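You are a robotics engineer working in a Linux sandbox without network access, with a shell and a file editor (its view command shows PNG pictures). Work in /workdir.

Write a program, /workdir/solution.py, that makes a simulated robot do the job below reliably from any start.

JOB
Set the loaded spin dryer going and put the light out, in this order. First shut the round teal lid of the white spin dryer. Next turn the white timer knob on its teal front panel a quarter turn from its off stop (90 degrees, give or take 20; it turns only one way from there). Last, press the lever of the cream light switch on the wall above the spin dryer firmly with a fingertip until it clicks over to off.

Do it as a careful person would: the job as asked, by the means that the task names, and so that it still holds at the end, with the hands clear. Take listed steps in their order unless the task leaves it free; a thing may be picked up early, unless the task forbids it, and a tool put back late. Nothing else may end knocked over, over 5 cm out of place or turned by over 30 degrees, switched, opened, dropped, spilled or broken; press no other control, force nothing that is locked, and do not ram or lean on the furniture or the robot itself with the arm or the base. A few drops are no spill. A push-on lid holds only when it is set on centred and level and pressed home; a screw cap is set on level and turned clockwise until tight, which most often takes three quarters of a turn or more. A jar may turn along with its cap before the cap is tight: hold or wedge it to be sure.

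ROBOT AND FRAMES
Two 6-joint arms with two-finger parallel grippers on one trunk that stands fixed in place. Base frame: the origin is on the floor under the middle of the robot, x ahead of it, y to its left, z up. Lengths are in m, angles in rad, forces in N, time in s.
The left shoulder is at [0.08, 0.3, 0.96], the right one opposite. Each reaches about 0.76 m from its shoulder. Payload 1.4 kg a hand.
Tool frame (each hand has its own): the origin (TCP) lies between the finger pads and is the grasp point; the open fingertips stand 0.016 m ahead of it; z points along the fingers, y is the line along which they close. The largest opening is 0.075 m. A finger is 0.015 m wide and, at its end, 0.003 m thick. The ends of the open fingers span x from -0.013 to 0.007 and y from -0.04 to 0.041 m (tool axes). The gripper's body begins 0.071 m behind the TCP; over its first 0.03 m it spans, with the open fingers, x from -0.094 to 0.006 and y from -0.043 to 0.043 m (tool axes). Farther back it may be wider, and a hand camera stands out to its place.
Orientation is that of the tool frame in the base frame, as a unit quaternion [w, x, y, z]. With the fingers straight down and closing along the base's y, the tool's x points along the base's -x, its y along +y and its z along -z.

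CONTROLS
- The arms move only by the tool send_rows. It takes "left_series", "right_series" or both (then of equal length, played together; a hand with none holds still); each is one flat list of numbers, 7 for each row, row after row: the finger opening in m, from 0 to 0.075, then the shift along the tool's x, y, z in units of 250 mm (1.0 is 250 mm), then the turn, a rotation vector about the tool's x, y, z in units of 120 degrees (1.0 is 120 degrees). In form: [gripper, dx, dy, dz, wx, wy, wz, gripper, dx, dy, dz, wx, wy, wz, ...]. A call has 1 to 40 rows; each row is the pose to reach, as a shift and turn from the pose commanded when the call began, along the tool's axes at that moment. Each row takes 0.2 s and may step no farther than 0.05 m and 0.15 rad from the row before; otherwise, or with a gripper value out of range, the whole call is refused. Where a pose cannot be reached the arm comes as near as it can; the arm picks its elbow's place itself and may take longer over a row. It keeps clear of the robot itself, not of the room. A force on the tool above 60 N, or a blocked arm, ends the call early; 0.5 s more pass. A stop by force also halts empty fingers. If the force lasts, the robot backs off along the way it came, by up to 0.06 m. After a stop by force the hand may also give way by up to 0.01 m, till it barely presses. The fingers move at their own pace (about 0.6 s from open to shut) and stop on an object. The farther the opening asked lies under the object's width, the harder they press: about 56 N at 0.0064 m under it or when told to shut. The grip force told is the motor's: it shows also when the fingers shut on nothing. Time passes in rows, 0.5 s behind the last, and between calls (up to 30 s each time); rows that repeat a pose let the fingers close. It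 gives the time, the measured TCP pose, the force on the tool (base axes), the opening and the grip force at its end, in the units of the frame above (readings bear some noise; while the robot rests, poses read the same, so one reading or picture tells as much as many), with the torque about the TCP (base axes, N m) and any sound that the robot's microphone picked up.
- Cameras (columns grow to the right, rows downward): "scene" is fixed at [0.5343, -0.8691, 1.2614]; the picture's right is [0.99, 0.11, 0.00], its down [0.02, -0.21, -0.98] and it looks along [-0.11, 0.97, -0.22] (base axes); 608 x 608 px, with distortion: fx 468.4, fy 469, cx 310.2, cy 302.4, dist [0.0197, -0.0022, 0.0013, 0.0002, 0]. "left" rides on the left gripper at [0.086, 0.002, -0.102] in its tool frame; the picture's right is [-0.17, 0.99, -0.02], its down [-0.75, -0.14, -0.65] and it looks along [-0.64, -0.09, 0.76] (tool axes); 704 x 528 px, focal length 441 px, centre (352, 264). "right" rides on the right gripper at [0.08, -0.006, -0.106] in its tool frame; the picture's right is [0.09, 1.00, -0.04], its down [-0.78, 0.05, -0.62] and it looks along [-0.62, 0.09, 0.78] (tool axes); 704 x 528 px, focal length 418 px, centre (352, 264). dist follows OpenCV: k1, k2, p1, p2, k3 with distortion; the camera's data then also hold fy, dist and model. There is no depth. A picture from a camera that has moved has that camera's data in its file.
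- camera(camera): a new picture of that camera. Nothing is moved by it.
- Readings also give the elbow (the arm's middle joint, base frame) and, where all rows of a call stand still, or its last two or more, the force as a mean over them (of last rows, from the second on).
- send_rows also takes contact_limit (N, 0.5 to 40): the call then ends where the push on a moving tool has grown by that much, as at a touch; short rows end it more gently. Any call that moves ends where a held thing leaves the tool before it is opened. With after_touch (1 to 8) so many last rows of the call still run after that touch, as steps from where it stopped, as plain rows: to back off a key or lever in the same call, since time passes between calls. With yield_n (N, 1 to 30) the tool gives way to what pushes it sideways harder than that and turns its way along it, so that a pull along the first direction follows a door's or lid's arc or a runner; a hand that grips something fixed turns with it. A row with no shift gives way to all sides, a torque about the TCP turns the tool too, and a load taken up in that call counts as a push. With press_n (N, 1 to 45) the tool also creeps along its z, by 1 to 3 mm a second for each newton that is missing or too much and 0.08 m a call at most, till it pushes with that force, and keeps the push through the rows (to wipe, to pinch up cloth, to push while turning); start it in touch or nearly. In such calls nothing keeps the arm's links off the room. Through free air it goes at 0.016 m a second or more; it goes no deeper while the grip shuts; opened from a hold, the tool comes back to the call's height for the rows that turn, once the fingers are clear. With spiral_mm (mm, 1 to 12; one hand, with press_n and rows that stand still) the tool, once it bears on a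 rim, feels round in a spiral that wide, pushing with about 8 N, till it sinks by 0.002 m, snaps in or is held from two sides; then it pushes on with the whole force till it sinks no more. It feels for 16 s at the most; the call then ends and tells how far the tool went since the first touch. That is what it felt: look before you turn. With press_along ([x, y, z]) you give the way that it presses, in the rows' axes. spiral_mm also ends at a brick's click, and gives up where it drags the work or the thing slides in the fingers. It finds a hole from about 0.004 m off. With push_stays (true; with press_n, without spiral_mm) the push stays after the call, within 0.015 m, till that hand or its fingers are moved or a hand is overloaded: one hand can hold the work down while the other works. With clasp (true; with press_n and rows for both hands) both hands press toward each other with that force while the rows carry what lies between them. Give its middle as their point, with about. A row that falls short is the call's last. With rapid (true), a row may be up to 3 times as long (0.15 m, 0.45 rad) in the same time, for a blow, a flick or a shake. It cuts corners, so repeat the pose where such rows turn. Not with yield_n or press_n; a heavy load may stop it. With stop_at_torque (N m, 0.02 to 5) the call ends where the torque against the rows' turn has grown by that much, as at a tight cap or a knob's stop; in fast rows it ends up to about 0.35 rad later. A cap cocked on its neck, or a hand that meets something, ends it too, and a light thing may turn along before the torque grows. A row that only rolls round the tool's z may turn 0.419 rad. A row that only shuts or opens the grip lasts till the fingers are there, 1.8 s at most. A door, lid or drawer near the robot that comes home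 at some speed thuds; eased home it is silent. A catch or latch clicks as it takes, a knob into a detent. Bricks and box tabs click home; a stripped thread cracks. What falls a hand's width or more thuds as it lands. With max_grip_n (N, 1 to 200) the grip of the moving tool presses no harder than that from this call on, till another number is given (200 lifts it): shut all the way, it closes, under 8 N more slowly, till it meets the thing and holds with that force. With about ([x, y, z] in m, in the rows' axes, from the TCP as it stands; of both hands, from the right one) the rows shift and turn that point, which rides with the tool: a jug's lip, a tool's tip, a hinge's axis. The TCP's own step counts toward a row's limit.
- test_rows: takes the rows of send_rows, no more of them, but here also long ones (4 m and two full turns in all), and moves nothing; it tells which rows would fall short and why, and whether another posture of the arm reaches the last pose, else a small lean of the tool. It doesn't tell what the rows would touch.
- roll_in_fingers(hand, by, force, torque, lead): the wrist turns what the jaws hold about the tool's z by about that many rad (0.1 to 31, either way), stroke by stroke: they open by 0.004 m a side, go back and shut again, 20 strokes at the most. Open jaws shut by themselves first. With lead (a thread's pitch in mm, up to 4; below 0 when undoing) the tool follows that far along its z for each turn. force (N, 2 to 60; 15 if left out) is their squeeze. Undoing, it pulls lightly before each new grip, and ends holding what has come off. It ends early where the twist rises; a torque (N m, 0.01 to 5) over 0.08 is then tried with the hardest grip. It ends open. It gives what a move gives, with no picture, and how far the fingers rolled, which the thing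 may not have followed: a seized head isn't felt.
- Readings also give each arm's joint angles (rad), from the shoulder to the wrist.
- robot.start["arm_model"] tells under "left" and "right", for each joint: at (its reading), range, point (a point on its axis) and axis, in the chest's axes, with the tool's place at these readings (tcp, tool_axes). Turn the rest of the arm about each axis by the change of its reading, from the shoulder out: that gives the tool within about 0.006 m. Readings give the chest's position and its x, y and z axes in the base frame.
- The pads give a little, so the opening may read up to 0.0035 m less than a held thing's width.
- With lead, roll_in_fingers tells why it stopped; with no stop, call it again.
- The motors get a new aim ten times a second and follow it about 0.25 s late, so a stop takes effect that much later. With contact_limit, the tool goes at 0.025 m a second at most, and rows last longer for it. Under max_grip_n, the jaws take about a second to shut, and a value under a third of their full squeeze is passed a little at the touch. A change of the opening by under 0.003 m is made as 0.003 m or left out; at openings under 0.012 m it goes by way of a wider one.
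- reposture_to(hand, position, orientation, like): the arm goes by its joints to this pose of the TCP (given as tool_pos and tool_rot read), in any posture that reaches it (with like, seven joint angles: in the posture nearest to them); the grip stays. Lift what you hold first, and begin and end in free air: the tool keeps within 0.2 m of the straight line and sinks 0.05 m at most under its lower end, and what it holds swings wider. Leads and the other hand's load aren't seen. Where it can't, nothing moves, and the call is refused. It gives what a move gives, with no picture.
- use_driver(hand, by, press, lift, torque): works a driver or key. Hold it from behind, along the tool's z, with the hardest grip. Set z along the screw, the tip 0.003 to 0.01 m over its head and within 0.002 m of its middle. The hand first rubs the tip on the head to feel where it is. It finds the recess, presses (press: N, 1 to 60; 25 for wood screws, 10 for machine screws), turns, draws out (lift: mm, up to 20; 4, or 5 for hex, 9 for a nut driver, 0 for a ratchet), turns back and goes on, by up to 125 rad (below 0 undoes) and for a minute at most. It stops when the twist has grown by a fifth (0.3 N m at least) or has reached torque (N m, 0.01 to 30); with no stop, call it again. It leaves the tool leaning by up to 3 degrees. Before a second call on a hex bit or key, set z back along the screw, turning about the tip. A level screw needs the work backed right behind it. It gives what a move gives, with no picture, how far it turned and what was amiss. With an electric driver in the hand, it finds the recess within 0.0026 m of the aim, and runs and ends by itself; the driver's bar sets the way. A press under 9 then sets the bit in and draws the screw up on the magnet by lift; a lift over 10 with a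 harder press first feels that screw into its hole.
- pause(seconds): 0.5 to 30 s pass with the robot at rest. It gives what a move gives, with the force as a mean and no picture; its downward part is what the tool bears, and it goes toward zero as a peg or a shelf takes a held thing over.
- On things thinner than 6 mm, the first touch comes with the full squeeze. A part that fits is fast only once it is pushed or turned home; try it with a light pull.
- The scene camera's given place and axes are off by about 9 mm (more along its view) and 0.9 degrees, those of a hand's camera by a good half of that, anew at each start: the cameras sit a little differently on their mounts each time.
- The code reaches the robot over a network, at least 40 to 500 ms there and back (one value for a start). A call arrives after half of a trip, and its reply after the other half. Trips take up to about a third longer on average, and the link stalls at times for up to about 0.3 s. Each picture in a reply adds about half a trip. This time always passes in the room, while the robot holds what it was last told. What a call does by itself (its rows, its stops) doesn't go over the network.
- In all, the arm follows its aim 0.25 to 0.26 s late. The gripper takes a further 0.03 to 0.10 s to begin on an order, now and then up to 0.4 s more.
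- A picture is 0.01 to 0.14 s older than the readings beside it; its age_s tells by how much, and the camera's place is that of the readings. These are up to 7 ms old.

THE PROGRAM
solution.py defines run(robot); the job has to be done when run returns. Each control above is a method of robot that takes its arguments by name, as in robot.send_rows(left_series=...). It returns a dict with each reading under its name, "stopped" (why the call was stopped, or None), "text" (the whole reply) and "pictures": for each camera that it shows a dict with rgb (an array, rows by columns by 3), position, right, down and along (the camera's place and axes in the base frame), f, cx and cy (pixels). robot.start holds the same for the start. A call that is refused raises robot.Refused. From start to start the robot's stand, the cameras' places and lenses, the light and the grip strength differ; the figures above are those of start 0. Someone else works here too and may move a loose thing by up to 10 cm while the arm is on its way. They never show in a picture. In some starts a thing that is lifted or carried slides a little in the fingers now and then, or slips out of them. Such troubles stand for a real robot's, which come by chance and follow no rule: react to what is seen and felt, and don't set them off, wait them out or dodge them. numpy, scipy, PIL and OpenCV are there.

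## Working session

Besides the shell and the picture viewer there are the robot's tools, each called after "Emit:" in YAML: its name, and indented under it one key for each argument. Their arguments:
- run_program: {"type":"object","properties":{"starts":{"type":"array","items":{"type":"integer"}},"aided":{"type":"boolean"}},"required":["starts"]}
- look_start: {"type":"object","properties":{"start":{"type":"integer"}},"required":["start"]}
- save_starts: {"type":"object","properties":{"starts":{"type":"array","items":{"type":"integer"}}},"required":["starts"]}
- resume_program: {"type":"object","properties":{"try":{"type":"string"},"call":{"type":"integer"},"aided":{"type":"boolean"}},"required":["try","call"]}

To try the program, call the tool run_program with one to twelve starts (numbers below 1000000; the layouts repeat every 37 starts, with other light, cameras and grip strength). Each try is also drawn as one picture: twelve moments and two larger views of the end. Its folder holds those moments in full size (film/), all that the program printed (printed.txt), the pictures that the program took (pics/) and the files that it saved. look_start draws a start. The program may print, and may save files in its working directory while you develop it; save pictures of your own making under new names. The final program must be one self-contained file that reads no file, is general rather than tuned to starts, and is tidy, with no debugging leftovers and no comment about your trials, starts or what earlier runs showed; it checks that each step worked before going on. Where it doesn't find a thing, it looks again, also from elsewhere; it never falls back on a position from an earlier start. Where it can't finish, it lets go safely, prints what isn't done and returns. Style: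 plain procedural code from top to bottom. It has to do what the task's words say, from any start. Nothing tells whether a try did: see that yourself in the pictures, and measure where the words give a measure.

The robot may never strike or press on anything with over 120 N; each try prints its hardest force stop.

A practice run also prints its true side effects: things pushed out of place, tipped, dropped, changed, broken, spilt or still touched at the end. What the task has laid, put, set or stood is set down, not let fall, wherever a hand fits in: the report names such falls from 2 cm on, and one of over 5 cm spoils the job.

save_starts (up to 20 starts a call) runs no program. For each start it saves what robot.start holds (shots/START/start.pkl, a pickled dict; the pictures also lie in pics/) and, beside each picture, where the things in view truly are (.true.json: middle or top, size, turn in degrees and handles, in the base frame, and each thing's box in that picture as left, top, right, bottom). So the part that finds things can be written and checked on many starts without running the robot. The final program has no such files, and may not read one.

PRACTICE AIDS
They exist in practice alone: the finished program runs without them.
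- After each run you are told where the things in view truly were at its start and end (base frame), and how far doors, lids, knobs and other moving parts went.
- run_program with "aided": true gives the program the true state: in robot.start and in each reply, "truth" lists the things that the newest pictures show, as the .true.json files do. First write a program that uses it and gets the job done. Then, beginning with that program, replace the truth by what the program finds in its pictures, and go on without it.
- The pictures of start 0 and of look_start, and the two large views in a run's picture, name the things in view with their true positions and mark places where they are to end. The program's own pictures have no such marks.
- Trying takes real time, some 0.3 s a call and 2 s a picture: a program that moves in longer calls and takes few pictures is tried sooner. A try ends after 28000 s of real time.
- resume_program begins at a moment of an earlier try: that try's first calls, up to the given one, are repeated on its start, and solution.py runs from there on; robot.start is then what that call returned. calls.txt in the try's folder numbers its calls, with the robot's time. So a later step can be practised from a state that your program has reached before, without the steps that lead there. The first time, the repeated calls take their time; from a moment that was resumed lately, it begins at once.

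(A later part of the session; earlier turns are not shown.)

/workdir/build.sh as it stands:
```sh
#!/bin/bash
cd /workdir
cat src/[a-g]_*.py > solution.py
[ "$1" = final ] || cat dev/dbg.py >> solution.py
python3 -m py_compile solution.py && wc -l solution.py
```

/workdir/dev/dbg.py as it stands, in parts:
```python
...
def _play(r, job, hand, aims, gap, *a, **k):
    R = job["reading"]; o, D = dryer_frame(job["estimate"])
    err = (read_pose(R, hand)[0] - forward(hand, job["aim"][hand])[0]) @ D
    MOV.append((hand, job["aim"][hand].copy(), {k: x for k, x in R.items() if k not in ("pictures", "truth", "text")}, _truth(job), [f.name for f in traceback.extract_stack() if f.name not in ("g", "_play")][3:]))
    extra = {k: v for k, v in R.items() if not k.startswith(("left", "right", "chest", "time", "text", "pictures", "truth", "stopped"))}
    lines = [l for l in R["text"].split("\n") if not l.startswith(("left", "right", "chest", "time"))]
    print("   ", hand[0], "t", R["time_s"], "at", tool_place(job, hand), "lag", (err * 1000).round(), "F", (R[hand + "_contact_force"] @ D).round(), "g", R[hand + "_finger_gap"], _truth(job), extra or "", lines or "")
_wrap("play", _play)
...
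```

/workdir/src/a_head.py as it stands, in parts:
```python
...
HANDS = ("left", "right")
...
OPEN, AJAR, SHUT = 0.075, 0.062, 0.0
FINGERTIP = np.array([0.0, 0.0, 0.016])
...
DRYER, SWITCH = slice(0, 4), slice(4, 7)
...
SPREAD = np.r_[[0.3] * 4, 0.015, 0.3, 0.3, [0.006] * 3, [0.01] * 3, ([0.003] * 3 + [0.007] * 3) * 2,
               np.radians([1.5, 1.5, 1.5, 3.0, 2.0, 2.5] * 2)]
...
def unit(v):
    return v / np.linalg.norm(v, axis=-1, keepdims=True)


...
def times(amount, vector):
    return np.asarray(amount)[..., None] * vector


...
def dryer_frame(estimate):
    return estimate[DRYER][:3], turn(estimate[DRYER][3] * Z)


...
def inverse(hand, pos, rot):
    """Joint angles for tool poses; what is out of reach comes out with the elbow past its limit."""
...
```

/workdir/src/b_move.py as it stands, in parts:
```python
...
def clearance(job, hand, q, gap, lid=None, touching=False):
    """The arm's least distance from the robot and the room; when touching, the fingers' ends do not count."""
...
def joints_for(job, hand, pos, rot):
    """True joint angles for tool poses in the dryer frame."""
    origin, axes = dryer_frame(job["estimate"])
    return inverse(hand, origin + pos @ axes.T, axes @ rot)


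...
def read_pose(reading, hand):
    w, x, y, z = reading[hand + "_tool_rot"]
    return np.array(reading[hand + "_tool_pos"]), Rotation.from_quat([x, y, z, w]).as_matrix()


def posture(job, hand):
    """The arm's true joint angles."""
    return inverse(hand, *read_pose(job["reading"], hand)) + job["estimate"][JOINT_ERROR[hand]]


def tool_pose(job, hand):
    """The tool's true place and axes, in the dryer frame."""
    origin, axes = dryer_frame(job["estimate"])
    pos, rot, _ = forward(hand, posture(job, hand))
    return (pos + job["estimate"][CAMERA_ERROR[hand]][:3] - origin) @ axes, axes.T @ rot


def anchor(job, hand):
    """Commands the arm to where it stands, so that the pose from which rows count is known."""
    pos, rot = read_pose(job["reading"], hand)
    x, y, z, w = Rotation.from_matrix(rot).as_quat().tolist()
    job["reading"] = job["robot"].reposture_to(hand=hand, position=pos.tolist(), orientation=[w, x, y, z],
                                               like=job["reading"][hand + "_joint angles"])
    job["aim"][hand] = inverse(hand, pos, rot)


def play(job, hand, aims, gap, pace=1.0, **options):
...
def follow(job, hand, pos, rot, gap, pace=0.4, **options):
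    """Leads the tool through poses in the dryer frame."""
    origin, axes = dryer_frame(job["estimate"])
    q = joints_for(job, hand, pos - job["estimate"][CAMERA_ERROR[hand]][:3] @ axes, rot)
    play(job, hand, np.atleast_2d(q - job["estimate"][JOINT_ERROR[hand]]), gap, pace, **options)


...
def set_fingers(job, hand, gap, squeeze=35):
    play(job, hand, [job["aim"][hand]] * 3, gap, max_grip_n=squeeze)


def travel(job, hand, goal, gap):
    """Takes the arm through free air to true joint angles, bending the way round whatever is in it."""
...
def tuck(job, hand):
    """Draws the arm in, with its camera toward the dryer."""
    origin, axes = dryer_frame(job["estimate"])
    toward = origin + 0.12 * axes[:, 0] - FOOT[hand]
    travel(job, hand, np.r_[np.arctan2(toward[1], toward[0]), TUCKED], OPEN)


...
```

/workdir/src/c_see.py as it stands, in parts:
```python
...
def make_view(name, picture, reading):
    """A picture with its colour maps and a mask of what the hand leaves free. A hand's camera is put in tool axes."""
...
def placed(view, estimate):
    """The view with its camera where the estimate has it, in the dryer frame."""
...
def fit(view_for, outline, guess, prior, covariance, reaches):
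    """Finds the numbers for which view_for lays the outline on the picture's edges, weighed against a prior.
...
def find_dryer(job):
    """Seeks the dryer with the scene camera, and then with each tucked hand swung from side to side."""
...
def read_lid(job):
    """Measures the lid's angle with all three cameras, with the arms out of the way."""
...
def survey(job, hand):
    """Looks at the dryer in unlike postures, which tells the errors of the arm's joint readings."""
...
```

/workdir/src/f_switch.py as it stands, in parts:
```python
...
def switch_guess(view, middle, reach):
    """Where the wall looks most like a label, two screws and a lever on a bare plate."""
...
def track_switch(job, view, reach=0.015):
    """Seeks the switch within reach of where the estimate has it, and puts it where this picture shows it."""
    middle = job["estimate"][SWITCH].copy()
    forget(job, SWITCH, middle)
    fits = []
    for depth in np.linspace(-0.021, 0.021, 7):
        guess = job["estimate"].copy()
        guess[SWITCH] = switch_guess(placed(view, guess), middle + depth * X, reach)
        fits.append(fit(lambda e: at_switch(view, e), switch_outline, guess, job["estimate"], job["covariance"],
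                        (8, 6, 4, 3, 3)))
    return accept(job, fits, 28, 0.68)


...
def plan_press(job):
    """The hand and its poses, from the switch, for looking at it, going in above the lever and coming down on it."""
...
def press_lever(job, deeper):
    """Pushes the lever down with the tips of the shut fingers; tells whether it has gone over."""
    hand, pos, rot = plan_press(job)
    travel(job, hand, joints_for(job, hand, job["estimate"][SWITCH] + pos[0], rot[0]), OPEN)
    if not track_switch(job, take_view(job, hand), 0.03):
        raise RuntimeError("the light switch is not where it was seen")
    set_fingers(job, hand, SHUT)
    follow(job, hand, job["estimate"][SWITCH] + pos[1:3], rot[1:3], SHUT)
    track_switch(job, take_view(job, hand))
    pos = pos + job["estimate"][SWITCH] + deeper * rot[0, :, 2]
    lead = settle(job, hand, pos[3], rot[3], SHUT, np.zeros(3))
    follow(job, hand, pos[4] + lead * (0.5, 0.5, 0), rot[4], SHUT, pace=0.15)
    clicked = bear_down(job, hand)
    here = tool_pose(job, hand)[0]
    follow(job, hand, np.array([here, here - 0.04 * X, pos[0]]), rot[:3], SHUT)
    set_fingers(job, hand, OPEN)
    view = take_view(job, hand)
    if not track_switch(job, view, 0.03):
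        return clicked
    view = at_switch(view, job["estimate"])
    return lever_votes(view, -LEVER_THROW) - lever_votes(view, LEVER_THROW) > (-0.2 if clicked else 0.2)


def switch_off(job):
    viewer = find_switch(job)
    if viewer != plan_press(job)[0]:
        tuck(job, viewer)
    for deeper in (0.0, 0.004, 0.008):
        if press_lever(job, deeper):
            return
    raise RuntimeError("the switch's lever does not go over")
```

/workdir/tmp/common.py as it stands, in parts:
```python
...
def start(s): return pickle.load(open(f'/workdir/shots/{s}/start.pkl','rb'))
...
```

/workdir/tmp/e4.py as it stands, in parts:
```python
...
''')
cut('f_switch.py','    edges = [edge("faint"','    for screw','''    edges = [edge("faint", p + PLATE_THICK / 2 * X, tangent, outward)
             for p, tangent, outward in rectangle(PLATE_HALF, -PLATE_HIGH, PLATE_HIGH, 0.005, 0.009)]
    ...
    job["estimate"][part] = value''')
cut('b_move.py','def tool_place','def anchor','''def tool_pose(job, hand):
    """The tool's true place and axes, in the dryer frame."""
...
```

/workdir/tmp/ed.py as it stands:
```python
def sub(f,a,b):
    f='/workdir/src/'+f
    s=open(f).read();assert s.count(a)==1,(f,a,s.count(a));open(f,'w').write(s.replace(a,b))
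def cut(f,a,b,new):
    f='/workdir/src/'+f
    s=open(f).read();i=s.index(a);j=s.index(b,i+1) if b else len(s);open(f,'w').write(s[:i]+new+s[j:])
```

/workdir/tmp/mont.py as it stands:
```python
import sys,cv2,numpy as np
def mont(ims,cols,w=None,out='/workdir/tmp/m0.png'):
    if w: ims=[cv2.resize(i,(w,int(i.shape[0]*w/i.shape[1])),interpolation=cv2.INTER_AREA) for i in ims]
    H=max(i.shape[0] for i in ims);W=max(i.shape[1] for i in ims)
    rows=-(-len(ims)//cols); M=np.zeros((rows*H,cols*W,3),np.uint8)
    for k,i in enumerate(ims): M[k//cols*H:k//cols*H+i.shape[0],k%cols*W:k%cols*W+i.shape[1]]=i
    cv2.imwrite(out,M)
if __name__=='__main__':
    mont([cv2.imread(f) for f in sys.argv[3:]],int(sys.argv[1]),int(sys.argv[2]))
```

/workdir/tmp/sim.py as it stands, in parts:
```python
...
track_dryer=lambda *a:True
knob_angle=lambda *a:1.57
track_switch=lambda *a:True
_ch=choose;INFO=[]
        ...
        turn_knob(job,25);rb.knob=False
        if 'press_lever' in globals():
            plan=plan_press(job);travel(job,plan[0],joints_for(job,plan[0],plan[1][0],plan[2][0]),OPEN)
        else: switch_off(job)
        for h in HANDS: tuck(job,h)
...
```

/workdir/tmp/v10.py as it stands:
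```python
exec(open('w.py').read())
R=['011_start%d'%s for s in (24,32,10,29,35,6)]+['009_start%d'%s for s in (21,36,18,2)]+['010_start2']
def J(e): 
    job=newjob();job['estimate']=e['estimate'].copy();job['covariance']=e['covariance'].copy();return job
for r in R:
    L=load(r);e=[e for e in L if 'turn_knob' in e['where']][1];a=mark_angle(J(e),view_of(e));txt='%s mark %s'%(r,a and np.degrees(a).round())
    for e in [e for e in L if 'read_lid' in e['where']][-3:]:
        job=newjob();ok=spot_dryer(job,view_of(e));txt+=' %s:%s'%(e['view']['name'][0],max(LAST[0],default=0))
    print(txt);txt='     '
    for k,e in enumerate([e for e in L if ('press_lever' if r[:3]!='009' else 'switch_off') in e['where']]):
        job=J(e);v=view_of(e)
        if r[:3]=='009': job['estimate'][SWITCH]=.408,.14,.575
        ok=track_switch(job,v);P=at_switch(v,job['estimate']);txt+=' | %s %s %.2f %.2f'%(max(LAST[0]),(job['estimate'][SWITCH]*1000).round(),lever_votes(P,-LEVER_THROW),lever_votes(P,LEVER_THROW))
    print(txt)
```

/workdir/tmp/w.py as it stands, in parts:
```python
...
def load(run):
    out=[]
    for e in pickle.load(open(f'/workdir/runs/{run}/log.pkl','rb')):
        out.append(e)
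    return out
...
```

```bash
cd /workdir/tmp && cat > e5.py <<'EOF'
from ed import *
cut('f_switch.py','    fits = []\n','    return accept','''    here, fits = placed(view, job["estimate"]), []
    for spot in middle + times(np.linspace(-0.024, 0.024, 7), unit(middle - here["position"])):
        for place in (spot, switch_guess(here, spot, reach)):
            guess = job["estimate"].copy()
            guess[SWITCH] = place
            fits.append(fit(lambda e: at_switch(view, e), switch_outline, guess, job["estimate"], job["covariance"],
                            (10, 7, 5, 4, 3)))
''')
sub('f_switch.py','(-0.2 if clicked else 0.2)','(0.0 if clicked else 0.3)')
open('../src/g_run.py','w').write('''

# The job

def get_bearings(job):
    job.update(estimate=np.zeros(len(SPREAD)), covariance=np.diag(SPREAD ** 2), found=False)
    find_dryer(job)
    job["found"] = True
    read_lid(job)
    for hand in HANDS:
        survey(job, hand)


def back_off(job, hand):
    """Lets go, draws the fingers straight back from whatever they are at, and tucks the arm in."""
    anchor(job, hand)
    gap = AJAR if job["reading"][hand + "_finger_gap"] > 0.005 else SHUT
    set_fingers(job, hand, gap)
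    if not job["found"]:
        return
    if clearance(job, hand, posture(job, hand), gap) < 0.03:
        pos, rot = tool_pose(job, hand)
        follow(job, hand, pos - 0.06 * rot[:, 2], rot, gap)
    tuck(job, hand)


def attempt(step, job, *arguments):
    """Runs a step and tells whether it went through."""
    try:
        step(job, *arguments)
    except (RuntimeError, job["robot"].Refused) as trouble:
        print(f"Trouble: {trouble}.")
        return False
    return True


def run(robot):
    job = {"robot": robot, "reading": robot.start, "aim": {}, "lid": np.radians(60), "mount": {},
           "finger pictures": {hand: [make_view(hand, robot.start["pictures"][hand], robot.start)["log"]]
                               for hand in HANDS}}
    to_do = [(shut_lid, "shutting the lid"), (set_timer, "turning the timer"), (switch_off, "putting the light out")]
    for _ in range(3):
        if attempt(get_bearings, job):
            while to_do and attempt(to_do[0][0], job):
                to_do.pop(0)
        clear = [attempt(back_off, job, hand) for hand in HANDS]
        if not to_do or not all(clear):
            break
    if to_do:
        print("Not done: " + ", ".join(name for _, name in to_do) + ".")
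    else:
        print("Done: the lid is shut, the timer was given a quarter turn and the light is off.")
''')
s=open('sim.py').read()
s=s.replace('knob_angle=','mark_angle=').replace('''        if 'press_lever' in globals():
            plan=plan_press(job);travel(job,plan[0],joints_for(job,plan[0],plan[1][0],plan[2][0]),OPEN)
        else: switch_off(job)''','''        switch_off(job)''').replace('track_switch=lambda *a:True','''def track_switch(job,*a): job['estimate'][SWITCH]=.408,.14,.575;return True
at_switch=lambda *a:None
lever_votes=lambda v,t:-t''')
open('sim.py','w').write(s)
EOF
python3 e5.py; sed -i "s/^    for e in \[e for e in L if 'read_lid' in e\['where'\]\]\[-3:\]:/    for e in []:/" v10.py; python3 v10.py | grep '|'; python3 sim.py 1 | cut -c1-200
```

```text
      | (67, 0.91) [407. 150. 576.] 0.63 0.88 | (44, 0.85) [419. 147. 580.] 0.36 0.82 | (20, 0.71) [404. 152. 574.] 0.00 0.00 | (64, 0.86) [405. 149. 576.] 0.61 0.88
      | (67, 0.91) [405. 141. 577.] 0.75 0.97 | (40, 0.83) [406. 142. 580.] 0.67 0.99 | (44, 0.92) [407. 142. 579.] 0.66 0.07 | (65, 0.88) [405. 142. 578.] 0.99 0.17
      | (63, 0.85) [413. 144. 577.] 0.62 1.00 | (38, 0.93) [411. 143. 580.] 0.41 0.68 | (45, 0.98) [410. 140. 577.] 0.30 0.00 | (61, 0.9) [412. 141. 578.] 1.00 0.28
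      | (64, 0.86) [408. 149. 579.] 0.43 0.90 | (51, 0.89) [409. 148. 579.] 0.20 0.80 | (45, 0.94) [409. 148. 578.] 0.45 0.00 | (63, 0.85) [405. 147. 577.] 0.95 0.12
      | (65, 0.88) [406. 153. 575.] 0.39 0.86 | (49, 0.86) [409. 151. 576.] 0.32 0.98 | (41, 0.91) [409. 151. 573.] 0.25 0.00 | (53, 0.79) [406. 153. 575.] 1.00 0.09
      | (67, 0.91) [404. 143. 580.] 0.74 0.88 | (45, 0.92) [407. 144. 581.] 0.65 0.97 | (43, 0.88) [406. 145. 577.] 0.33 0.00 | (65, 0.88) [405. 143. 580.] 1.00 0.18
      | (65, 0.88) [421. 134. 575.] 0.96 1.00 | (60, 0.83) [416. 133. 577.] 0.52 0.90 | (57, 0.79) [418. 135. 577.] 0.42 1.00
      | (66, 0.89) [414. 146. 573.] 0.98 1.00 | (40, 0.91) [409. 149. 573.] 0.57 0.98 | (39, 0.91) [409. 148. 573.] 0.40 1.00
      | (58, 0.78) [415. 145. 577.] 1.00 1.00 | (58, 0.78) [412. 149. 574.] 0.58 0.97 | (53, 0.84) [413. 151. 574.] 0.62 0.98
      | (64, 0.86) [416. 142. 574.] 1.00 1.00 | (56, 0.77) [411. 149. 575.] 0.49 1.00 | (52, 0.79) [412. 148. 575.] 0.31 1.00
      | (66, 0.89) [413. 142. 577.] 0.44 0.91 | (36, 0.78) [409. 147. 575.] 0.50 0.59 | (38, 0.88) [409. 146. 572.] 0.34 0.23 | (62, 0.86) [412. 139. 576.] 1.00 0.30
 0 66 l 8,3 h-61 p-14 j0.41 c0.022 | l 0,2 h-90 p-52 j0.36 c0.021 | r 2,3 h 11 p-23 j0.24 c0.025 k 0 | l 5,2 h-28 p  8 j0.24 c0.030 | l 5,2 h-28 p  8 j0.24 c0.030 415 1.4s
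 1 46                          | l 0,2 h-75 p-51 j0.19 c0.017 | r 2,3 h  9 p-19 j0.20 c0.030 k 0 | l 5,2 h-28 p 12 j0.23 c0.030 | l 5,2 h-28 p 12 j0.23 c0.030 378 1.7s
 2 80 l 8,3 h-63 p-17 j0.61 c0.019 | l 0,2 h-75 p-52 j0.27 c0.020 | r11,4 h  8 p-11 j0.23 c0.038 k 0 | l 5,2 h-32 p 16 j0.25 c0.025 | l 5,2 h-32 p 16 j0.25 c0.025 429 1.3s
 3 82 l10,2 h-63 p-18 j0.39 c0.018 | l 0,2 h-90 p-52 j0.68 c0.021 | r10,3 h 13 p-22 j0.19 c0.025 k 0 | l 5,2 h-28 p  0 j0.21 c0.030 | l 5,2 h-28 p  0 j0.21 c0.030 414 1.8s
 4 54 l 8,2 h-40 p-24 j0.38 c0.022 | l 0,3 h-90 p-52 j0.75 c0.021 | l 2,3 h-20 p-37 j0.21 c0.021 k 0 | l 0,4 h  0 p  0 j0.54 c0.029 | l 0,4 h  0 p  0 j0.54 c0.029 429 3.0s
 5 52 l 8,3 h-60 p-11 j0.46 c0.022 | l 0,2 h-90 p-52 j0.35 c0.021 | r 2,3 h 15 p-21 j0.24 c0.018 k11 | l 5,2 h-28 p  8 j0.25 c0.030 | l 5,2 h-28 p  8 j0.25 c0.030 400 1.6s
 6 72 l 8,2 h-36 p-21 j0.19 c0.010 | l 6,2 h-75 p-52 j0.57 c0.023 | l 2,4 h -7 p-16 j0.22 c0.055 k11 | l 0,4 h  0 p  0 j0.54 c0.029 | l 0,4 h  0 p  0 j0.54 c0.029 459 3.4s
 7 79 l10,2 h-63 p-17 j0.38 c0.019 | l 0,2 h-90 p-52 j0.57 c0.021 | r 2,3 h  9 p-24 j0.21 c0.025 k 0 | l 5,2 h-28 p  4 j0.21 c0.030 | l 5,2 h-28 p  4 j0.21 c0.030 418 1.7s
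 8 56 l10,2 h-60 p-12 j0.27 c0.022 | l 0,2 h-90 p-52 j0.75 c0.021 | r 2,3 h  7 p-25 j0.22 c0.025 k 0 | l 5,2 h-24 p  0 j0.23 c0.035 | l 5,2 h-24 p  0 j0.23 c0.035 410 1.8s
 9 80 l10,2 h-63 p-18 j0.32 c0.019 | l 0,2 h-90 p-52 j0.76 c0.021 | r 2,3 h  9 p-19 j0.21 c0.030 k 0 | l 5,2 h-20 p  0 j0.21 c0.039 | l 5,2 h-20 p  0 j0.21 c0.039 421 1.9s
10 76 l 8,3 h-62 p-16 j0.55 c0.022 | l 0,2 h-90 p-52 j0.61 c0.021 | r 2,3 h 13 p-22 j0.12 c0.016 k11 | l 5,2 h-32 p  0 j0.27 c0.026 | l 5,2 h-32 p  0 j0.27 c0.026 379 1.2s
11 54 l10,2 h-60 p-11 j0.37 c0.022 | l 0,2 h-90 p-52 j0.32 c0.021 | r10,3 h 13 p-22 j0.20 c0.025 k 0 | l 5,2 h-36 p  8 j0.23 c0.021 | l 5,2 h-36 p  8 j0.23 c0.021 405 1.0s
12 59 l10,2 h-60 p-12 j0.24 c0.022 | l 0,2 h-90 p-52 j0.84 c0.021 | r 2,3 h  8 p-28 j0.23 c0.018 k 0 | l 5,2 h-12 p  0 j0.26 c0.044 | l 5,2 h-12 p  0 j0.26 c0.044 410 2.5s
13 68 l 8,3 h-61 p-15 j0.54 c0.022 | l 0,2 h-90 p-52 j0.22 c0.021 | r11,4 h 15 p-21 j0.19 c0.022 k 5 | l 5,2 h-32 p  8 j0.21 c0.026 | l 5,2 h-32 p  8 j0.21 c0.026 420 0.9s
14 42                          | l 0,2 h-75 p-51 j0.28 c0.020 | r 2,3 h 11 p-28 j0.19 c0.018 k 0 | l 5,2 h-36 p 12 j0.22 c0.021 | l 5,2 h-36 p 12 j0.22 c0.021 356 1.6s
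15 53 l 8,3 h-60 p-11 j0.45 c0.022 | l 0,2 h-90 p-52 j0.78 c0.021 | r10,4 h 17 p-19 j0.09 c0.018 k11 | l 5,2 h-16 p  0 j0.24 c0.043 | l 5,2 h-16 p  0 j0.24 c0.043 378 1.2s
16 64 l 8,3 h-61 p-14 j0.44 c0.022 | l 0,2 h-90 p-52 j0.60 c0.021 | r10,3 h 10 p-14 j0.21 c0.034 k 0 | l 5,2 h-36 p  0 j0.20 c0.021 | l 5,2 h-36 p  0 j0.20 c0.021 413 1.1s
17 72 l 8,3 h-62 p-16 j0.48 c0.022 | l 0,2 h-90 p-52 j0.77 c0.021 | r 2,3 h  9 p-15 j0.22 c0.027 k11 | l 5,2 h-20 p  0 j0.28 c0.039 | l 5,2 h-20 p  0 j0.28 c0.039 396 1.2s
18 90 l 8,3 h-51 p-17 j0.39 c0.019 | l 0,2 h-90 p-52 j0.74 c0.021 | r 2,3 h 15 p-21 j0.19 c0.018 k11 | l 5,2 h-28 p  0 j0.25 c0.030 | l 5,2 h-28 p  0 j0.25 c0.030 417 2.2s
19 60 l10,2 h-60 p-13 j0.28 c0.022 | l 0,2 h-90 p-52 j0.76 c0.021 | r10,3 h 12 p-31 j0.18 c0.011 k 0 | l 5,2 h-24 p  0 j0.20 c0.035 | l 5,2 h-24 p  0 j0.20 c0.035 399 2.0s
20 73 l 8,3 h-62 p-16 j0.46 c0.022 | l 0,2 h-90 p-52 j0.40 c0.021 | r 2,3 h 15 p-21 j0.20 c0.018 k11 | l 5,2 h-24 p  8 j0.20 c0.034 | l 5,2 h-24 p  8 j0.20 c0.034 408 2.5s
21 50 l10,2 h-59 p-10 j0.48 c0.022 | l 0,2 h-90 p-52 j0.94 c0.021 | r10,4 h 18 p-24 j0.11 c0.012 k11 | l 0,4 h-12 p  0 j0.22 c0.044 | l 0,4 h-12 p  0 j0.22 c0.044 373 1.7s
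22 65 l10,2 h-61 p-14 j0.44 c0.022 | l 0,2 h-90 p-52 j0.42 c0.021 | r 2,3 h  7 p-25 j0.20 c0.025 k 0 | l 5,2 h-24 p  8 j0.20 c0.034 | l 5,2 h-24 p  8 j0.20 c0.034 410 1.5s
23 68 l10,2 h-61 p-15 j0.32 c0.022 | l 0,2 h-90 p-52 j0.62 c0.021 | r 2,3 h  8 p-28 j0.20 c0.018 k 0 | l 5,2 h-19 p  4 j0.24 c0.039 | l 5,2 h-19 p  4 j0.24 c0.039 413 2.1s
24 64 l 8,3 h-61 p-14 j0.47 c0.022 | l 0,2 h-75 p-52 j0.41 c0.023 | r 2,3 h  9 p-24 j0.24 c0.025 k 0 | l 5,2 h-28 p 12 j0.20 c0.030 | l 5,2 h-28 p 12 j0.20 c0.030 415 1.2s
25 56 l10,2 h-60 p-12 j0.47 c0.022 | l 0,2 h-90 p-52 j0.24 c0.021 | r 2,3 h 11 p-28 j0.19 c0.018 k 0 | l 5,2 h-28 p 12 j0.23 c0.030 | l 5,2 h-28 p 12 j0.23 c0.030 398 1.6s
26 61 l 8,2 h-41 p-26 j0.35 c0.022 | l 6,2 h-90 p-52 j0.73 c0.021 | l 1,4 h-20 p-37 j0.21 c0.021 k 0 | l 0,4 h  0 p  0 j0.55 c0.029 | l 0,4 h  0 p  0 j0.55 c0.029 449 3.1s
27 45                          | l 0,2 h-90 p-51 j0.43 c0.023 | r 2,3 h 15 p-30 j0.12 c0.011 k 0 | l 5,2 h-15 p  4 j0.20 c0.043 | l 5,2 h-15 p  4 j0.20 c0.043 351 1.2s
28 56 l 8,3 h-60 p-12 j0.50 c0.022 | l 0,2 h-75 p-52 j0.30 c0.023 | r 2,3 h 11 p-18 j0.23 c0.030 k 0 | l 5,2 h-36 p 12 j0.20 c0.021 | l 5,2 h-36 p 12 j0.20 c0.021 411 1.4s
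29 81 l10,2 h-63 p-18 j0.50 c0.018 | l 0,2 h-90 p-52 j0.37 c0.021 | r 2,3 h  9 p-15 j0.20 c0.034 k 0 | l 5,2 h-32 p  8 j0.24 c0.026 | l 5,2 h-32 p  8 j0.24 c0.026 426 1.4s
30 41                          | l 0,2 h-75 p-51 j0.28 c0.021 | r 2,3 h  9 p-19 j0.23 c0.030 k 0 | l 5,2 h-24 p 16 j0.23 c0.033 | l 5,2 h-24 p 16 j0.23 c0.033 356 2.1s
31 48                          | l 0,2 h-75 p-50 j0.41 c0.016 | r 2,3 h 13 p-26 j0.16 c0.018 k 0 | l 5,2 h-19 p  8 j0.21 c0.039 | l 5,2 h-19 p  8 j0.21 c0.039 364 1.9s
32 65 l 8,2 h-42 p-28 j0.32 c0.022 | l 6,2 h-90 p-52 j0.66 c0.021 | l 1,4 h-20 p-37 j0.20 c0.021 k 0 | l 0,4 h  0 p  0 j0.50 c0.029 | l 0,4 h  0 p  0 j0.50 c0.029 455 3.2s
33 89 l 8,3 h-51 p-17 j0.27 c0.020 | l 0,2 h-90 p-52 j0.88 c0.021 | r 2,3 h 18 p-24 j0.11 c0.012 k11 | l 5,2 h-12 p  0 j0.27 c0.044 | l 5,2 h-12 p  0 j0.27 c0.044 423 2.3s
34 79 l 8,3 h-63 p-17 j0.52 c0.020 | l 0,2 h-75 p-52 j0.39 c0.023 | r11,4 h 11 p-23 j0.21 c0.025 k 0 | l 5,2 h-28 p 12 j0.26 c0.030 | l 5,2 h-28 p 12 j0.26 c0.030 423 1.3s
35 68 l 8,3 h-61 p-15 j0.47 c0.022 | l 0,2 h-75 p-52 j0.28 c0.023 | r 2,3 h  9 p-15 j0.22 c0.034 k 0 | l 5,2 h-28 p 16 j0.20 c0.029 | l 5,2 h-28 p 16 j0.20 c0.029 425 1.5s
36 78 l10,2 h-62 p-17 j0.48 c0.020 | l 0,2 h-90 p-52 j0.28 c0.021 | r 2,3 h  7 p-16 j0.23 c0.034 k 0 | l 5,2 h-24 p 12 j0.23 c0.034 | l 5,2 h-24 p 12 j0.23 c0.034 424 1.5s
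```

```bash
cd /workdir/tmp && cat > e6.py <<'EOF'
from ed import *
sub('b_move.py','''    job["aim"][hand] = inverse(hand, pos, rot)

''','''
''')
sub('b_move.py','''    x, y, z, w = Rotation.from_matrix(rot).as_quat().tolist()
''','''    job["aim"][hand] = inverse(hand, pos, rot)
    x, y, z, w = Rotation.from_matrix(rot).as_quat().tolist()
''')
cut('g_run.py','    anchor(job, hand)\n','def attempt','''    gap = AJAR if job["reading"][hand + "_finger_gap"] > 0.005 else SHUT
    if clearance(job, hand, posture(job, hand), gap) < 0.03:
        pos, rot = tool_pose(job, hand)
        set_fingers(job, hand, gap)
        follow(job, hand, pos - 0.06 * rot[:, 2], rot, gap)
    tuck(job, hand)


''')
sub('g_run.py','for hand in HANDS]\n        if not to_do','for hand in HANDS if job["found"]]\n        if not to_do')
EOF
python3 e6.py; python3 - <<'EOF'
exec(open('w.py').read())
for r in ('011_start6','011_start10','009_start21'):
    e=[e for e in load(r) if 'read_lid' in e['where']][0];job=dict(estimate=e['estimate'],reading=e['reading'],lid=1.2)
    print([clearance(job,h,posture(job,h),AJAR) for h in HANDS])
EOF
cd ..; ./build.sh
```

```text
[np.float64(0.051686395915040435), np.float64(0.0239049432414314)]
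[np.float64(0.054675673345269106), np.float64(0.05412455900890296)]
[np.float64(0.054007887468359016), np.float64(0.05387402796550846)]
1113 solution.py
```

Emit:
run_program:
  starts: [61,43,58,47,52,69,72,39]

```text
start 61: the program ran to its end; ended at 166 s after 88 calls; force stops 0; side effects: none; picture: runs/012_start61/film.png
truly, at the start (base frame, m): spin dryer lid middle [0.772, 0.179, 0.984], turned to 86.1 degrees (shut 0.0, open 88.0); spin dryer timer middle [0.528, -0.073, 0.673], turned to 0.0 degrees (shut 0.0, open 180.0); spin dryer plug middle [0.687, 0.35, 0.618], turned -44.0 degrees; spin dryer basket middle [0.671, 0.075, 0.625], turned to 0.0 degrees (shut 0.0, open 360.0)
truly, at the end (base frame, m): spin dryer lid middle [0.67, 0.073, 0.81], turned to -0.0 degrees (shut 0.0, open 88.0); spin dryer timer middle [0.528, -0.073, 0.673], turned to 3.9 degrees (shut 0.0, open 180.0); sink light switch middle [0.711, 0.318, 1.245], turned to -0.0 degrees (shut 0.0, open 36.0)
truly, parts that move: spin dryer lid turns from 0 (shut) to 88 (open) degrees: 86.1 at the start, -0 to 86.1 on the way, -0 at the end; spin dryer timer turns from 0 (shut) to 180 (open) degrees: 0 at the start, 0 to 90.4 on the way, 3.9 at the end; spin dryer basket turns from 0 (shut) to 360 (open) degrees: 0 at the start, 0 to 7367 on the way, 7367 at the end; sink light switch turns from 0 (shut) to 36 (open) degrees: 36 at the start, -0 to 36 on the way, -0 at the end
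LID 88.5 | lower_lid | LID 39.0 | press_lid | felt True 0.0 | LID 0.0 | turn_knob | MARK 89.1 | KNOB 89.1 | switch_off | steps 2 True | 1.00 | 0.11 | press_lever -> True | back_off | back_off | Done: the lid is shut, the timer was given a quarter turn and the light is off.

start 43: the program ran to its end; ended at 161 s after 86 calls; force stops 0; side effects: none; picture: runs/012_start43/film.png
truly, at the start (base frame, m): spin dryer lid middle [0.401, 0.586, 0.932], turned to 45.3 degrees (shut 0.0, open 88.0); spin dryer timer middle [0.411, 0.338, 0.675], turned to 0.0 degrees (shut 0.0, open 180.0); sink light switch middle [0.255, 0.741, 1.253], turned to 36.0 degrees (shut 0.0, open 36.0); spin dryer plug middle [0.214, 0.746, 0.62], turned 2.0 degrees; spin dryer basket middle [0.403, 0.544, 0.626], turned to 0.0 degrees (shut 0.0, open 360.0)
truly, at the end (base frame, m): spin dryer lid middle [0.403, 0.542, 0.811], turned to -0.0 degrees (shut 0.0, open 88.0); spin dryer timer middle [0.411, 0.338, 0.675], turned to 3.9 degrees (shut 0.0, open 180.0); sink light switch middle [0.255, 0.741, 1.246], turned to -0.0 degrees (shut 0.0, open 36.0); spin dryer basket middle [0.403, 0.544, 0.626], turned to 12550.2 degrees (shut 0.0, open 360.0)
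truly, parts that move: spin dryer lid turns from 0 (shut) to 88 (open) degrees: 45.3 at the start, -0 to 45.3 on the way, -0 at the end; spin dryer timer turns from 0 (shut) to 180 (open) degrees: 0 at the start, 0 to 92.1 on the way, 3.9 at the end; sink light switch turns from 0 (shut) to 36 (open) degrees: 36 at the start, -0 to 36 on the way, -0 at the end; spin dryer basket turns from 0 (shut) to 360 (open) degrees: 0 at the start, 0 to 12550.2 on the way, 12550.2 at the end
LID 46.5 | press_lid | felt True 0.0 | LID 0.0 | turn_knob | MARK None | KNOB 92.8 | switch_off | steps 7 True | 1.00 | 0.22 | press_lever -> True | back_off | back_off | Done: the lid is shut, the timer was given a quarter turn and the light is off.

start 58: the program ran to its end; ended at 152 s after 84 calls; force stops 0; side effects: none; picture: runs/012_start58/film.png
truly, at the start (base frame, m): spin dryer lid middle [0.584, 0.015, 0.964], turned to 62.4 degrees (shut 0.0, open 88.0); spin dryer timer middle [0.377, -0.182, 0.675], turned to 0.0 degrees (shut 0.0, open 180.0); spin dryer plug middle [0.554, 0.234, 0.62], turned -47.0 degrees; spin dryer basket middle [0.526, -0.04, 0.627], turned to 0.0 degrees (shut 0.0, open 360.0)
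truly, at the end (base frame, m): spin dryer lid middle [0.525, -0.042, 0.812], turned to -0.0 degrees (shut 0.0, open 88.0); spin dryer timer middle [0.377, -0.182, 0.675], turned to 3.8 degrees (shut 0.0, open 180.0); sink light switch middle [0.577, 0.201, 1.247], turned to -0.0 degrees (shut 0.0, open 36.0)
truly, parts that move: spin dryer lid turns from 0 (shut) to 88 (open) degrees: 62.4 at the start, -0 to 62.4 on the way, -0 at the end; spin dryer timer turns from 0 (shut) to 180 (open) degrees: 0 at the start, 0 to 83.7 on the way, 3.8 at the end; spin dryer basket turns from 0 (shut) to 360 (open) degrees: 0 at the start, 0 to 10794.6 on the way, 10794.6 at the end; sink light switch turns from 0 (shut) to 36 (open) degrees: 36 at the start, -0 to 36 on the way, -0 at the end
LID 64.5 | lower_lid | LID 37.5 | press_lid | felt True 0.0063 | LID 0.0 | turn_knob | MARK 82.9 | KNOB 82.9 | switch_off | steps 4 True | 1.00 | 0.18 | press_lever -> True | back_off | back_off | Done: the lid is shut, the timer was given a quarter turn and the light is off.

start 47: the program ran to its end; ended at 167 s after 84 calls; force stops 0; side effects: none; picture: runs/012_start47/film.png
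truly, at the start (base frame, m): spin dryer lid middle [0.653, -0.007, 0.983], turned to 76.0 degrees (shut 0.0, open 88.0); spin dryer timer middle [0.414, -0.223, 0.678], turned to 0.0 degrees (shut 0.0, open 180.0); sink light switch middle [0.623, 0.155, 1.257], turned to 36.0 degrees (shut 0.0, open 36.0); spin dryer basket middle [0.567, -0.085, 0.63], turned to 0.0 degrees (shut 0.0, open 360.0); spin dryer plug middle [0.601, 0.189, 0.623], turned -48.0 degrees
truly, at the end (base frame, m): spin dryer lid middle [0.565, -0.086, 0.815], turned to -0.0 degrees (shut 0.0, open 88.0); spin dryer timer middle [0.414, -0.223, 0.678], turned to 3.9 degrees (shut 0.0, open 180.0); sink light switch middle [0.623, 0.155, 1.25], turned to -0.0 degrees (shut 0.0, open 36.0)
truly, parts that move: spin dryer lid turns from 0 (shut) to 88 (open) degrees: 76 at the start, -0 to 76 on the way, -0 at the end; spin dryer timer turns from 0 (shut) to 180 (open) degrees: 0 at the start, 0 to 85.1 on the way, 3.9 at the end; sink light switch turns from 0 (shut) to 36 (open) degrees: 36 at the start, -0 to 36 on the way, -0 at the end; spin dryer basket turns from 0 (shut) to 360 (open) degrees: 0 at the start, 0 to 7598 on the way, 7598 at the end
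LID 76.5 | lower_lid | LID 39.0 | press_lid | felt True 0.0123 | LID 0.0 | turn_knob | MARK 84.7 | KNOB 84.7 | switch_off | steps 1 True | 1.00 | 0.21 | press_lever -> True | back_off | back_off | Done: the lid is shut, the timer was given a quarter turn and the light is off.

start 52: the program ran to its end; ended at 139 s after 76 calls; force stops 0; side effects: none; picture: runs/012_start52/film.png
truly, at the start (base frame, m): spin dryer lid middle [0.566, -0.101, 0.922], turned to 43.4 degrees (shut 0.0, open 88.0); spin dryer timer middle [0.374, -0.251, 0.669], turned to 0.0 degrees (shut 0.0, open 180.0); sink light switch middle [0.609, 0.111, 1.247], turned to 36.0 degrees (shut 0.0, open 36.0); spin dryer basket middle [0.536, -0.124, 0.62], turned to 0.0 degrees (shut 0.0, open 360.0); spin dryer plug middle [0.589, 0.146, 0.614], turned -52.0 degrees
truly, at the end (base frame, m): spin dryer lid middle [0.535, -0.125, 0.805], turned to -0.0 degrees (shut 0.0, open 88.0); spin dryer timer middle [0.374, -0.251, 0.669], turned to 3.8 degrees (shut 0.0, open 180.0); sink light switch middle [0.609, 0.111, 1.24], turned to -0.0 degrees (shut 0.0, open 36.0)
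truly, parts that move: spin dryer lid turns from 0 (shut) to 88 (open) degrees: 43.4 at the start, -0 to 43.4 on the way, -0 at the end; spin dryer timer turns from 0 (shut) to 180 (open) degrees: 0 at the start, 0 to 90 on the way, 3.8 at the end; sink light switch turns from 0 (shut) to 36 (open) degrees: 36 at the start, -0 to 36 on the way, -0 at the end; spin dryer basket turns from 0 (shut) to 360 (open) degrees: 0 at the start, 0 to 7050.2 on the way, 7050.2 at the end
LID 43.5 | press_lid | felt True 0.0083 | LID 0.0 | turn_knob | MARK 89.0 | KNOB 89.0 | switch_off | steps 7 True | 1.00 | 0.26 | press_lever -> True | back_off | back_off | Done: the lid is shut, the timer was given a quarter turn and the light is off.

start 69: the program ran to its end; ended at 172 s after 96 calls; force stops 0; side effects: none; picture: runs/012_start69/film.png
truly, at the start (base frame, m): spin dryer lid middle [0.433, 0.643, 0.97], turned to 71.9 degrees (shut 0.0, open 88.0); spin dryer timer middle [0.441, 0.332, 0.669], turned to 0.0 degrees (shut 0.0, open 180.0); sink light switch middle [0.291, 0.737, 1.247], turned to 36.0 degrees (shut 0.0, open 36.0); spin dryer plug middle [0.251, 0.743, 0.614], turned 1.0 degrees; spin dryer basket middle [0.436, 0.538, 0.62], turned to 0.0 degrees (shut 0.0, open 360.0)
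truly, at the end (base frame, m): spin dryer lid middle [0.436, 0.536, 0.805], turned to -0.0 degrees (shut 0.0, open 88.0); spin dryer timer middle [0.441, 0.332, 0.669], turned to 3.8 degrees (shut 0.0, open 180.0); sink light switch middle [0.291, 0.737, 1.24], turned to -0.0 degrees (shut 0.0, open 36.0)
truly, parts that move: spin dryer lid turns from 0 (shut) to 88 (open) degrees: 71.9 at the start, -0 to 71.9 on the way, -0 at the end; spin dryer timer turns from 0 (shut) to 180 (open) degrees: 0 at the start, 0 to 91.9 on the way, 3.8 at the end; sink light switch turns from 0 (shut) to 36 (open) degrees: 36 at the start, -0 to 36 on the way, -0 at the end; spin dryer basket turns from 0 (shut) to 360 (open) degrees: 0 at the start, 0 to 7169 on the way, 7169 at the end
LID 72.0 | lower_lid | LID 39.0 | press_lid | felt True 0.0 | LID 0.0 | turn_knob | MARK None | KNOB 92.5 | switch_off | steps 5 True | 1.00 | 0.12 | press_lever -> True | back_off | back_off | Done: the lid is shut, the timer was given a quarter turn and the light is off.

start 72: the program ran to its end; ended at 153 s after 85 calls; force stops 0; side effects: none; picture: runs/012_start72/film.png
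truly, at the start (base frame, m): spin dryer lid middle [0.748, 0.174, 0.983], turned to 71.2 degrees (shut 0.0, open 88.0); spin dryer timer middle [0.546, -0.06, 0.683], turned to 0.0 degrees (shut 0.0, open 180.0); sink light switch middle [0.707, 0.341, 1.262], turned to 36.0 degrees (shut 0.0, open 36.0); spin dryer plug middle [0.681, 0.372, 0.628], turned -41.0 degrees; spin dryer basket middle [0.681, 0.096, 0.635], turned to 0.0 degrees (shut 0.0, open 360.0)
truly, at the end (base frame, m): spin dryer lid middle [0.679, 0.094, 0.82], turned to -0.0 degrees (shut 0.0, open 88.0); spin dryer timer middle [0.546, -0.06, 0.683], turned to 3.9 degrees (shut 0.0, open 180.0); sink light switch middle [0.707, 0.341, 1.255], turned to -0.0 degrees (shut 0.0, open 36.0)
truly, parts that move: spin dryer lid turns from 0 (shut) to 88 (open) degrees: 71.2 at the start, -0 to 71.2 on the way, -0 at the end; spin dryer timer turns from 0 (shut) to 180 (open) degrees: 0 at the start, 0 to 89.2 on the way, 3.9 at the end; sink light switch turns from 0 (shut) to 36 (open) degrees: 36 at the start, -0 to 36 on the way, -0 at the end; spin dryer basket turns from 0 (shut) to 360 (open) degrees: 0 at the start, 0 to 6066.8 on the way, 6066.8 at the end
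LID 69.0 | lower_lid | LID 42.0 | press_lid | felt True 0.0 | LID 0.0 | turn_knob | MARK 88.3 | KNOB 88.3 | switch_off | steps 0 True | 1.00 | 0.10 | press_lever -> True | back_off | back_off | Done: the lid is shut, the timer was given a quarter turn and the light is off.

start 39: the program ran to its end; ended at 199 s after 90 calls; force stops 0; side effects: none; picture: runs/012_start39/film.png
truly, at the start (base frame, m): spin dryer lid middle [0.743, 0.097, 0.963], turned to 67.1 degrees (shut 0.0, open 88.0); spin dryer timer middle [0.558, -0.136, 0.668], turned to 0.0 degrees (shut 0.0, open 180.0); sink light switch middle [0.703, 0.27, 1.246], turned to 36.0 degrees (shut 0.0, open 36.0); spin dryer plug middle [0.676, 0.301, 0.613], turned -39.0 degrees
truly, at the end (base frame, m): spin dryer lid middle [0.685, 0.023, 0.804], turned to -0.0 degrees (shut 0.0, open 88.0); spin dryer timer middle [0.558, -0.136, 0.668], turned to 3.9 degrees (shut 0.0, open 180.0); sink light switch middle [0.703, 0.27, 1.24], turned to -0.0 degrees (shut 0.0, open 36.0)
truly, parts that move: spin dryer lid turns from 0 (shut) to 88 (open) degrees: 67.1 at the start, -0 to 67.1 on the way, -0 at the end; spin dryer timer turns from 0 (shut) to 180 (open) degrees: 0 at the start, 0 to 91.2 on the way, 3.9 at the end; sink light switch turns from 0 (shut) to 36 (open) degrees: 36 at the start, -0 to 36 on the way, -0 at the end; spin dryer basket turns from 0 (shut) to 360 (open) degrees: 0 at the start, 0 to 9215 on the way, 9215 at the end
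LID 67.5 | lower_lid | LID 40.5 | press_lid | felt True 0.0 | LID 0.0 | turn_knob | MARK 91.1 | KNOB 91.1 | switch_off | steps 3 True | 0.91 | 0.32 | press_lever -> True | back_off | back_off | Done: the lid is shut, the timer was given a quarter turn and the light is off.
```

```bash
cd /workdir/tmp && cat > v11.py <<'EOF'
exec(open('w.py').read())
import sys
for r in sys.argv[1:]:
    M=pickle.load(open(f'../runs/{r}/mov.pkl','rb'));L=[e for e in load(r) if 'press_lever' in e['where']];E=L[1]['after'];print(r,[(e['fit'][1],round(e['fit'][2],2),(e['after'][SWITCH]*1000).round()) for e in L].__repr__().replace('np.int64','').replace('np.float64','').replace('array',''))
    for h,aim,R,tr,wh in M:
        if 'press_lever' in wh and 'travel' not in wh and 'set_fingers' not in wh:
            p,A=tool_pose(dict(estimate=E,reading=R),h);q=inverse(h,*read_pose(R,h))
            print(' ',wh[-1][:6],'tip',((p+A@FINGERTIP-E[SWITCH])*1000).round(),'rise %.0f'%np.degrees(np.arcsin(A[2,2])),'lag',((q-aim)*1000).round()[1:4],'F',(R[h+'_contact_force']@dryer_frame(E)[1]).round(),R.get('heard') or '')
EOF
python3 v11.py 012_start{43,52,69,58}
```

```text
012_start43 [((70), (0.95), ([405., 137., 575.])), ((50), (0.89), ([408., 139., 576.])), ((62), (0.84), ([405., 138., 576.]))]
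  follow tip [-26.  -1.  25.] rise 0 lag [-8.  9. -2.] F [-5.  3. -7.] 
  follow tip [-10.   1.  26.] rise -0 lag [-8.  8.  0.] F [-3.  2. -4.] 
  follow tip [-8.  0. 26.] rise 0 lag [-8.  9. -3.] F [-3.  1. -4.] 
  follow tip [-6. -1. 16.] rise 2 lag [  7. -25. -18.] F [ 4. -4.  5.] 
  bear_d tip [-6. -1. 15.] rise 2 lag [ -8. -24. -66.] F [ 3. -2.  7.] 
  bear_d tip [-6. -1. 15.] rise 2 lag [ -22.  -25. -109.] F [ 1. -1.  6.] 
  bear_d tip [-6. -2. 14.] rise 2 lag [ -32.  -36. -143.] F [0. 0. 4.] 
  bear_d tip [-6. -1. 13.] rise 2 lag [ -43.  -46. -175.] F [-1.  0.  8.] 
  bear_d tip [-6. -0. 11.] rise 1 lag [ -59.  -63. -216.] F [ 1. -2. 13.] 
  bear_d tip [-6. -0. 10.] rise 1 lag [ -77.  -71. -276.] F [-2.  0. 11.] 
  bear_d tip [-6. -1. -3.] rise -1 lag [ -89.  -81. -292.] F [-3.  0. 14.] click
  follow tip [-85.  -1. -21.] rise -0 lag [ 6. -3.  3.] F [ 3. -2.  3.] 
012_start52 [((61), (0.82), ([415., 147., 578.])), ((42), (0.78), ([415., 147., 580.])), ((61), (0.82), ([412., 147., 579.]))]
  follow tip [-25.   4.  26.] rise 4 lag [-16.  17.  -6.] F [-5.  9. -8.] 
  follow tip [-10.   1.  30.] rise 4 lag [-16.  16.  -6.] F [-6. 11. -8.] 
  follow tip [-9. -1. 28.] rise 4 lag [-19.  18.  -2.] F [-2.  4. -2.] 
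  follow tip [-9. -5. 18.] rise 6 lag [ -1. -14. -38.] F [ 2. -7.  5.] 
  bear_d tip [-8. -5. 18.] rise 6 lag [-12. -26. -68.] F [ 1. -5.  6.] 
  bear_d tip [-8. -5. 17.] rise 6 lag [ -28.  -30. -103.] F [ 2. -5.  8.] 
  bear_d tip [-9. -5. 17.] rise 6 lag [ -43.  -38. -137.] F [0. 2. 6.] 
  bear_d tip [-9. -5. 16.] rise 6 lag [ -57.  -43. -173.] F [ 1. -4. 11.] 
  bear_d tip [-9. -5. 14.] rise 6 lag [ -79.  -55. -213.] F [-0.  1.  9.] 
  bear_d tip [-10.  -5.  11.] rise 5 lag [-101.  -61. -259.] F [-2. -1. 13.] 
  bear_d tip [-11.  -6.   2.] rise 4 lag [-115.  -82. -269.] F [-5.  7. 11.] click
  follow tip [-80.  20. -29.] rise 4 lag [ 16. -12.   9.] F [ 2. -6.  3.] 
012_start69 [((64), (0.86), ([403., 141., 577.])), ((49), (0.88), ([405., 142., 578.])), ((63), (0.85), ([403., 141., 577.]))]
  follow tip [-26.  -1.  24.] rise 0 lag [-9. 11. -4.] F [-4.  1. -3.] 
  follow tip [-10.   1.  26.] rise 0 lag [-8.  9. -1.] F [-6.  4. -8.] 
  follow tip [-9.  1. 27.] rise 0 lag [-9.  7. -0.] F [-4.  2. -4.] 
  follow tip [-7. -1. 16.] rise 2 lag [  1. -20. -17.] F [ 3. -4.  5.] 
  bear_d tip [-7. -1. 15.] rise 2 lag [-10. -21. -67.] F [ 2. -1.  5.] 
  bear_d tip [-7. -1. 14.] rise 2 lag [ -24.  -25. -105.] F [-2.  0.  4.] 
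  bear_d tip [-7. -1. 13.] rise 2 lag [ -35.  -35. -137.] F [-0. -1.  8.] 
  bear_d tip [-6. -1. 12.] rise 2 lag [ -46.  -43. -172.] F [ 1. -3.  9.] 
  bear_d tip [-9. -0.  1.] rise -0 lag [ -66.  -51. -179.] F [-5.  3.  6.] click
  follow tip [-84.  -1. -22.] rise -0 lag [ 5.  0. -2.] F [ 4. -2.  4.] 
012_start58 [((69), (0.93), ([417., 148., 578.])), ((50), (0.93), ([415., 149., 580.])), ((61), (0.82), ([415., 147., 579.]))]
  follow tip [-22.   3.  26.] rise 0 lag [-8.  7. -7.] F [-3.  8. -7.] 
  follow tip [-10.   1.  29.] rise 0 lag [-8.  4. -4.] F [-2.  5. -6.] 
  follow tip [-9. -0. 27.] rise 0 lag [-10.   4.  -2.] F [-2.  3. -1.] 
  follow tip [-8. -4. 16.] rise 2 lag [  5. -21. -36.] F [ 2. -6.  5.] 
  bear_d tip [-8. -5. 15.] rise 1 lag [ -8. -29. -60.] F [ 1. -3.  5.] 
  bear_d tip [-8. -5. 14.] rise 1 lag [-25. -30. -86.] F [-2.  3.  1.] 
  bear_d tip [-10.  -5.   7.] rise 0 lag [-36. -37. -75.] F [-1.  1.  4.] 
  bear_d tip [-10.  -5.   4.] rise -0 lag [ -48.  -38. -106.] F [-2.  0.  8.] click
  follow tip [-83.  11. -23.] rise -0 lag [10. -4.  2.] F [ 2. -5.  3.] 
```

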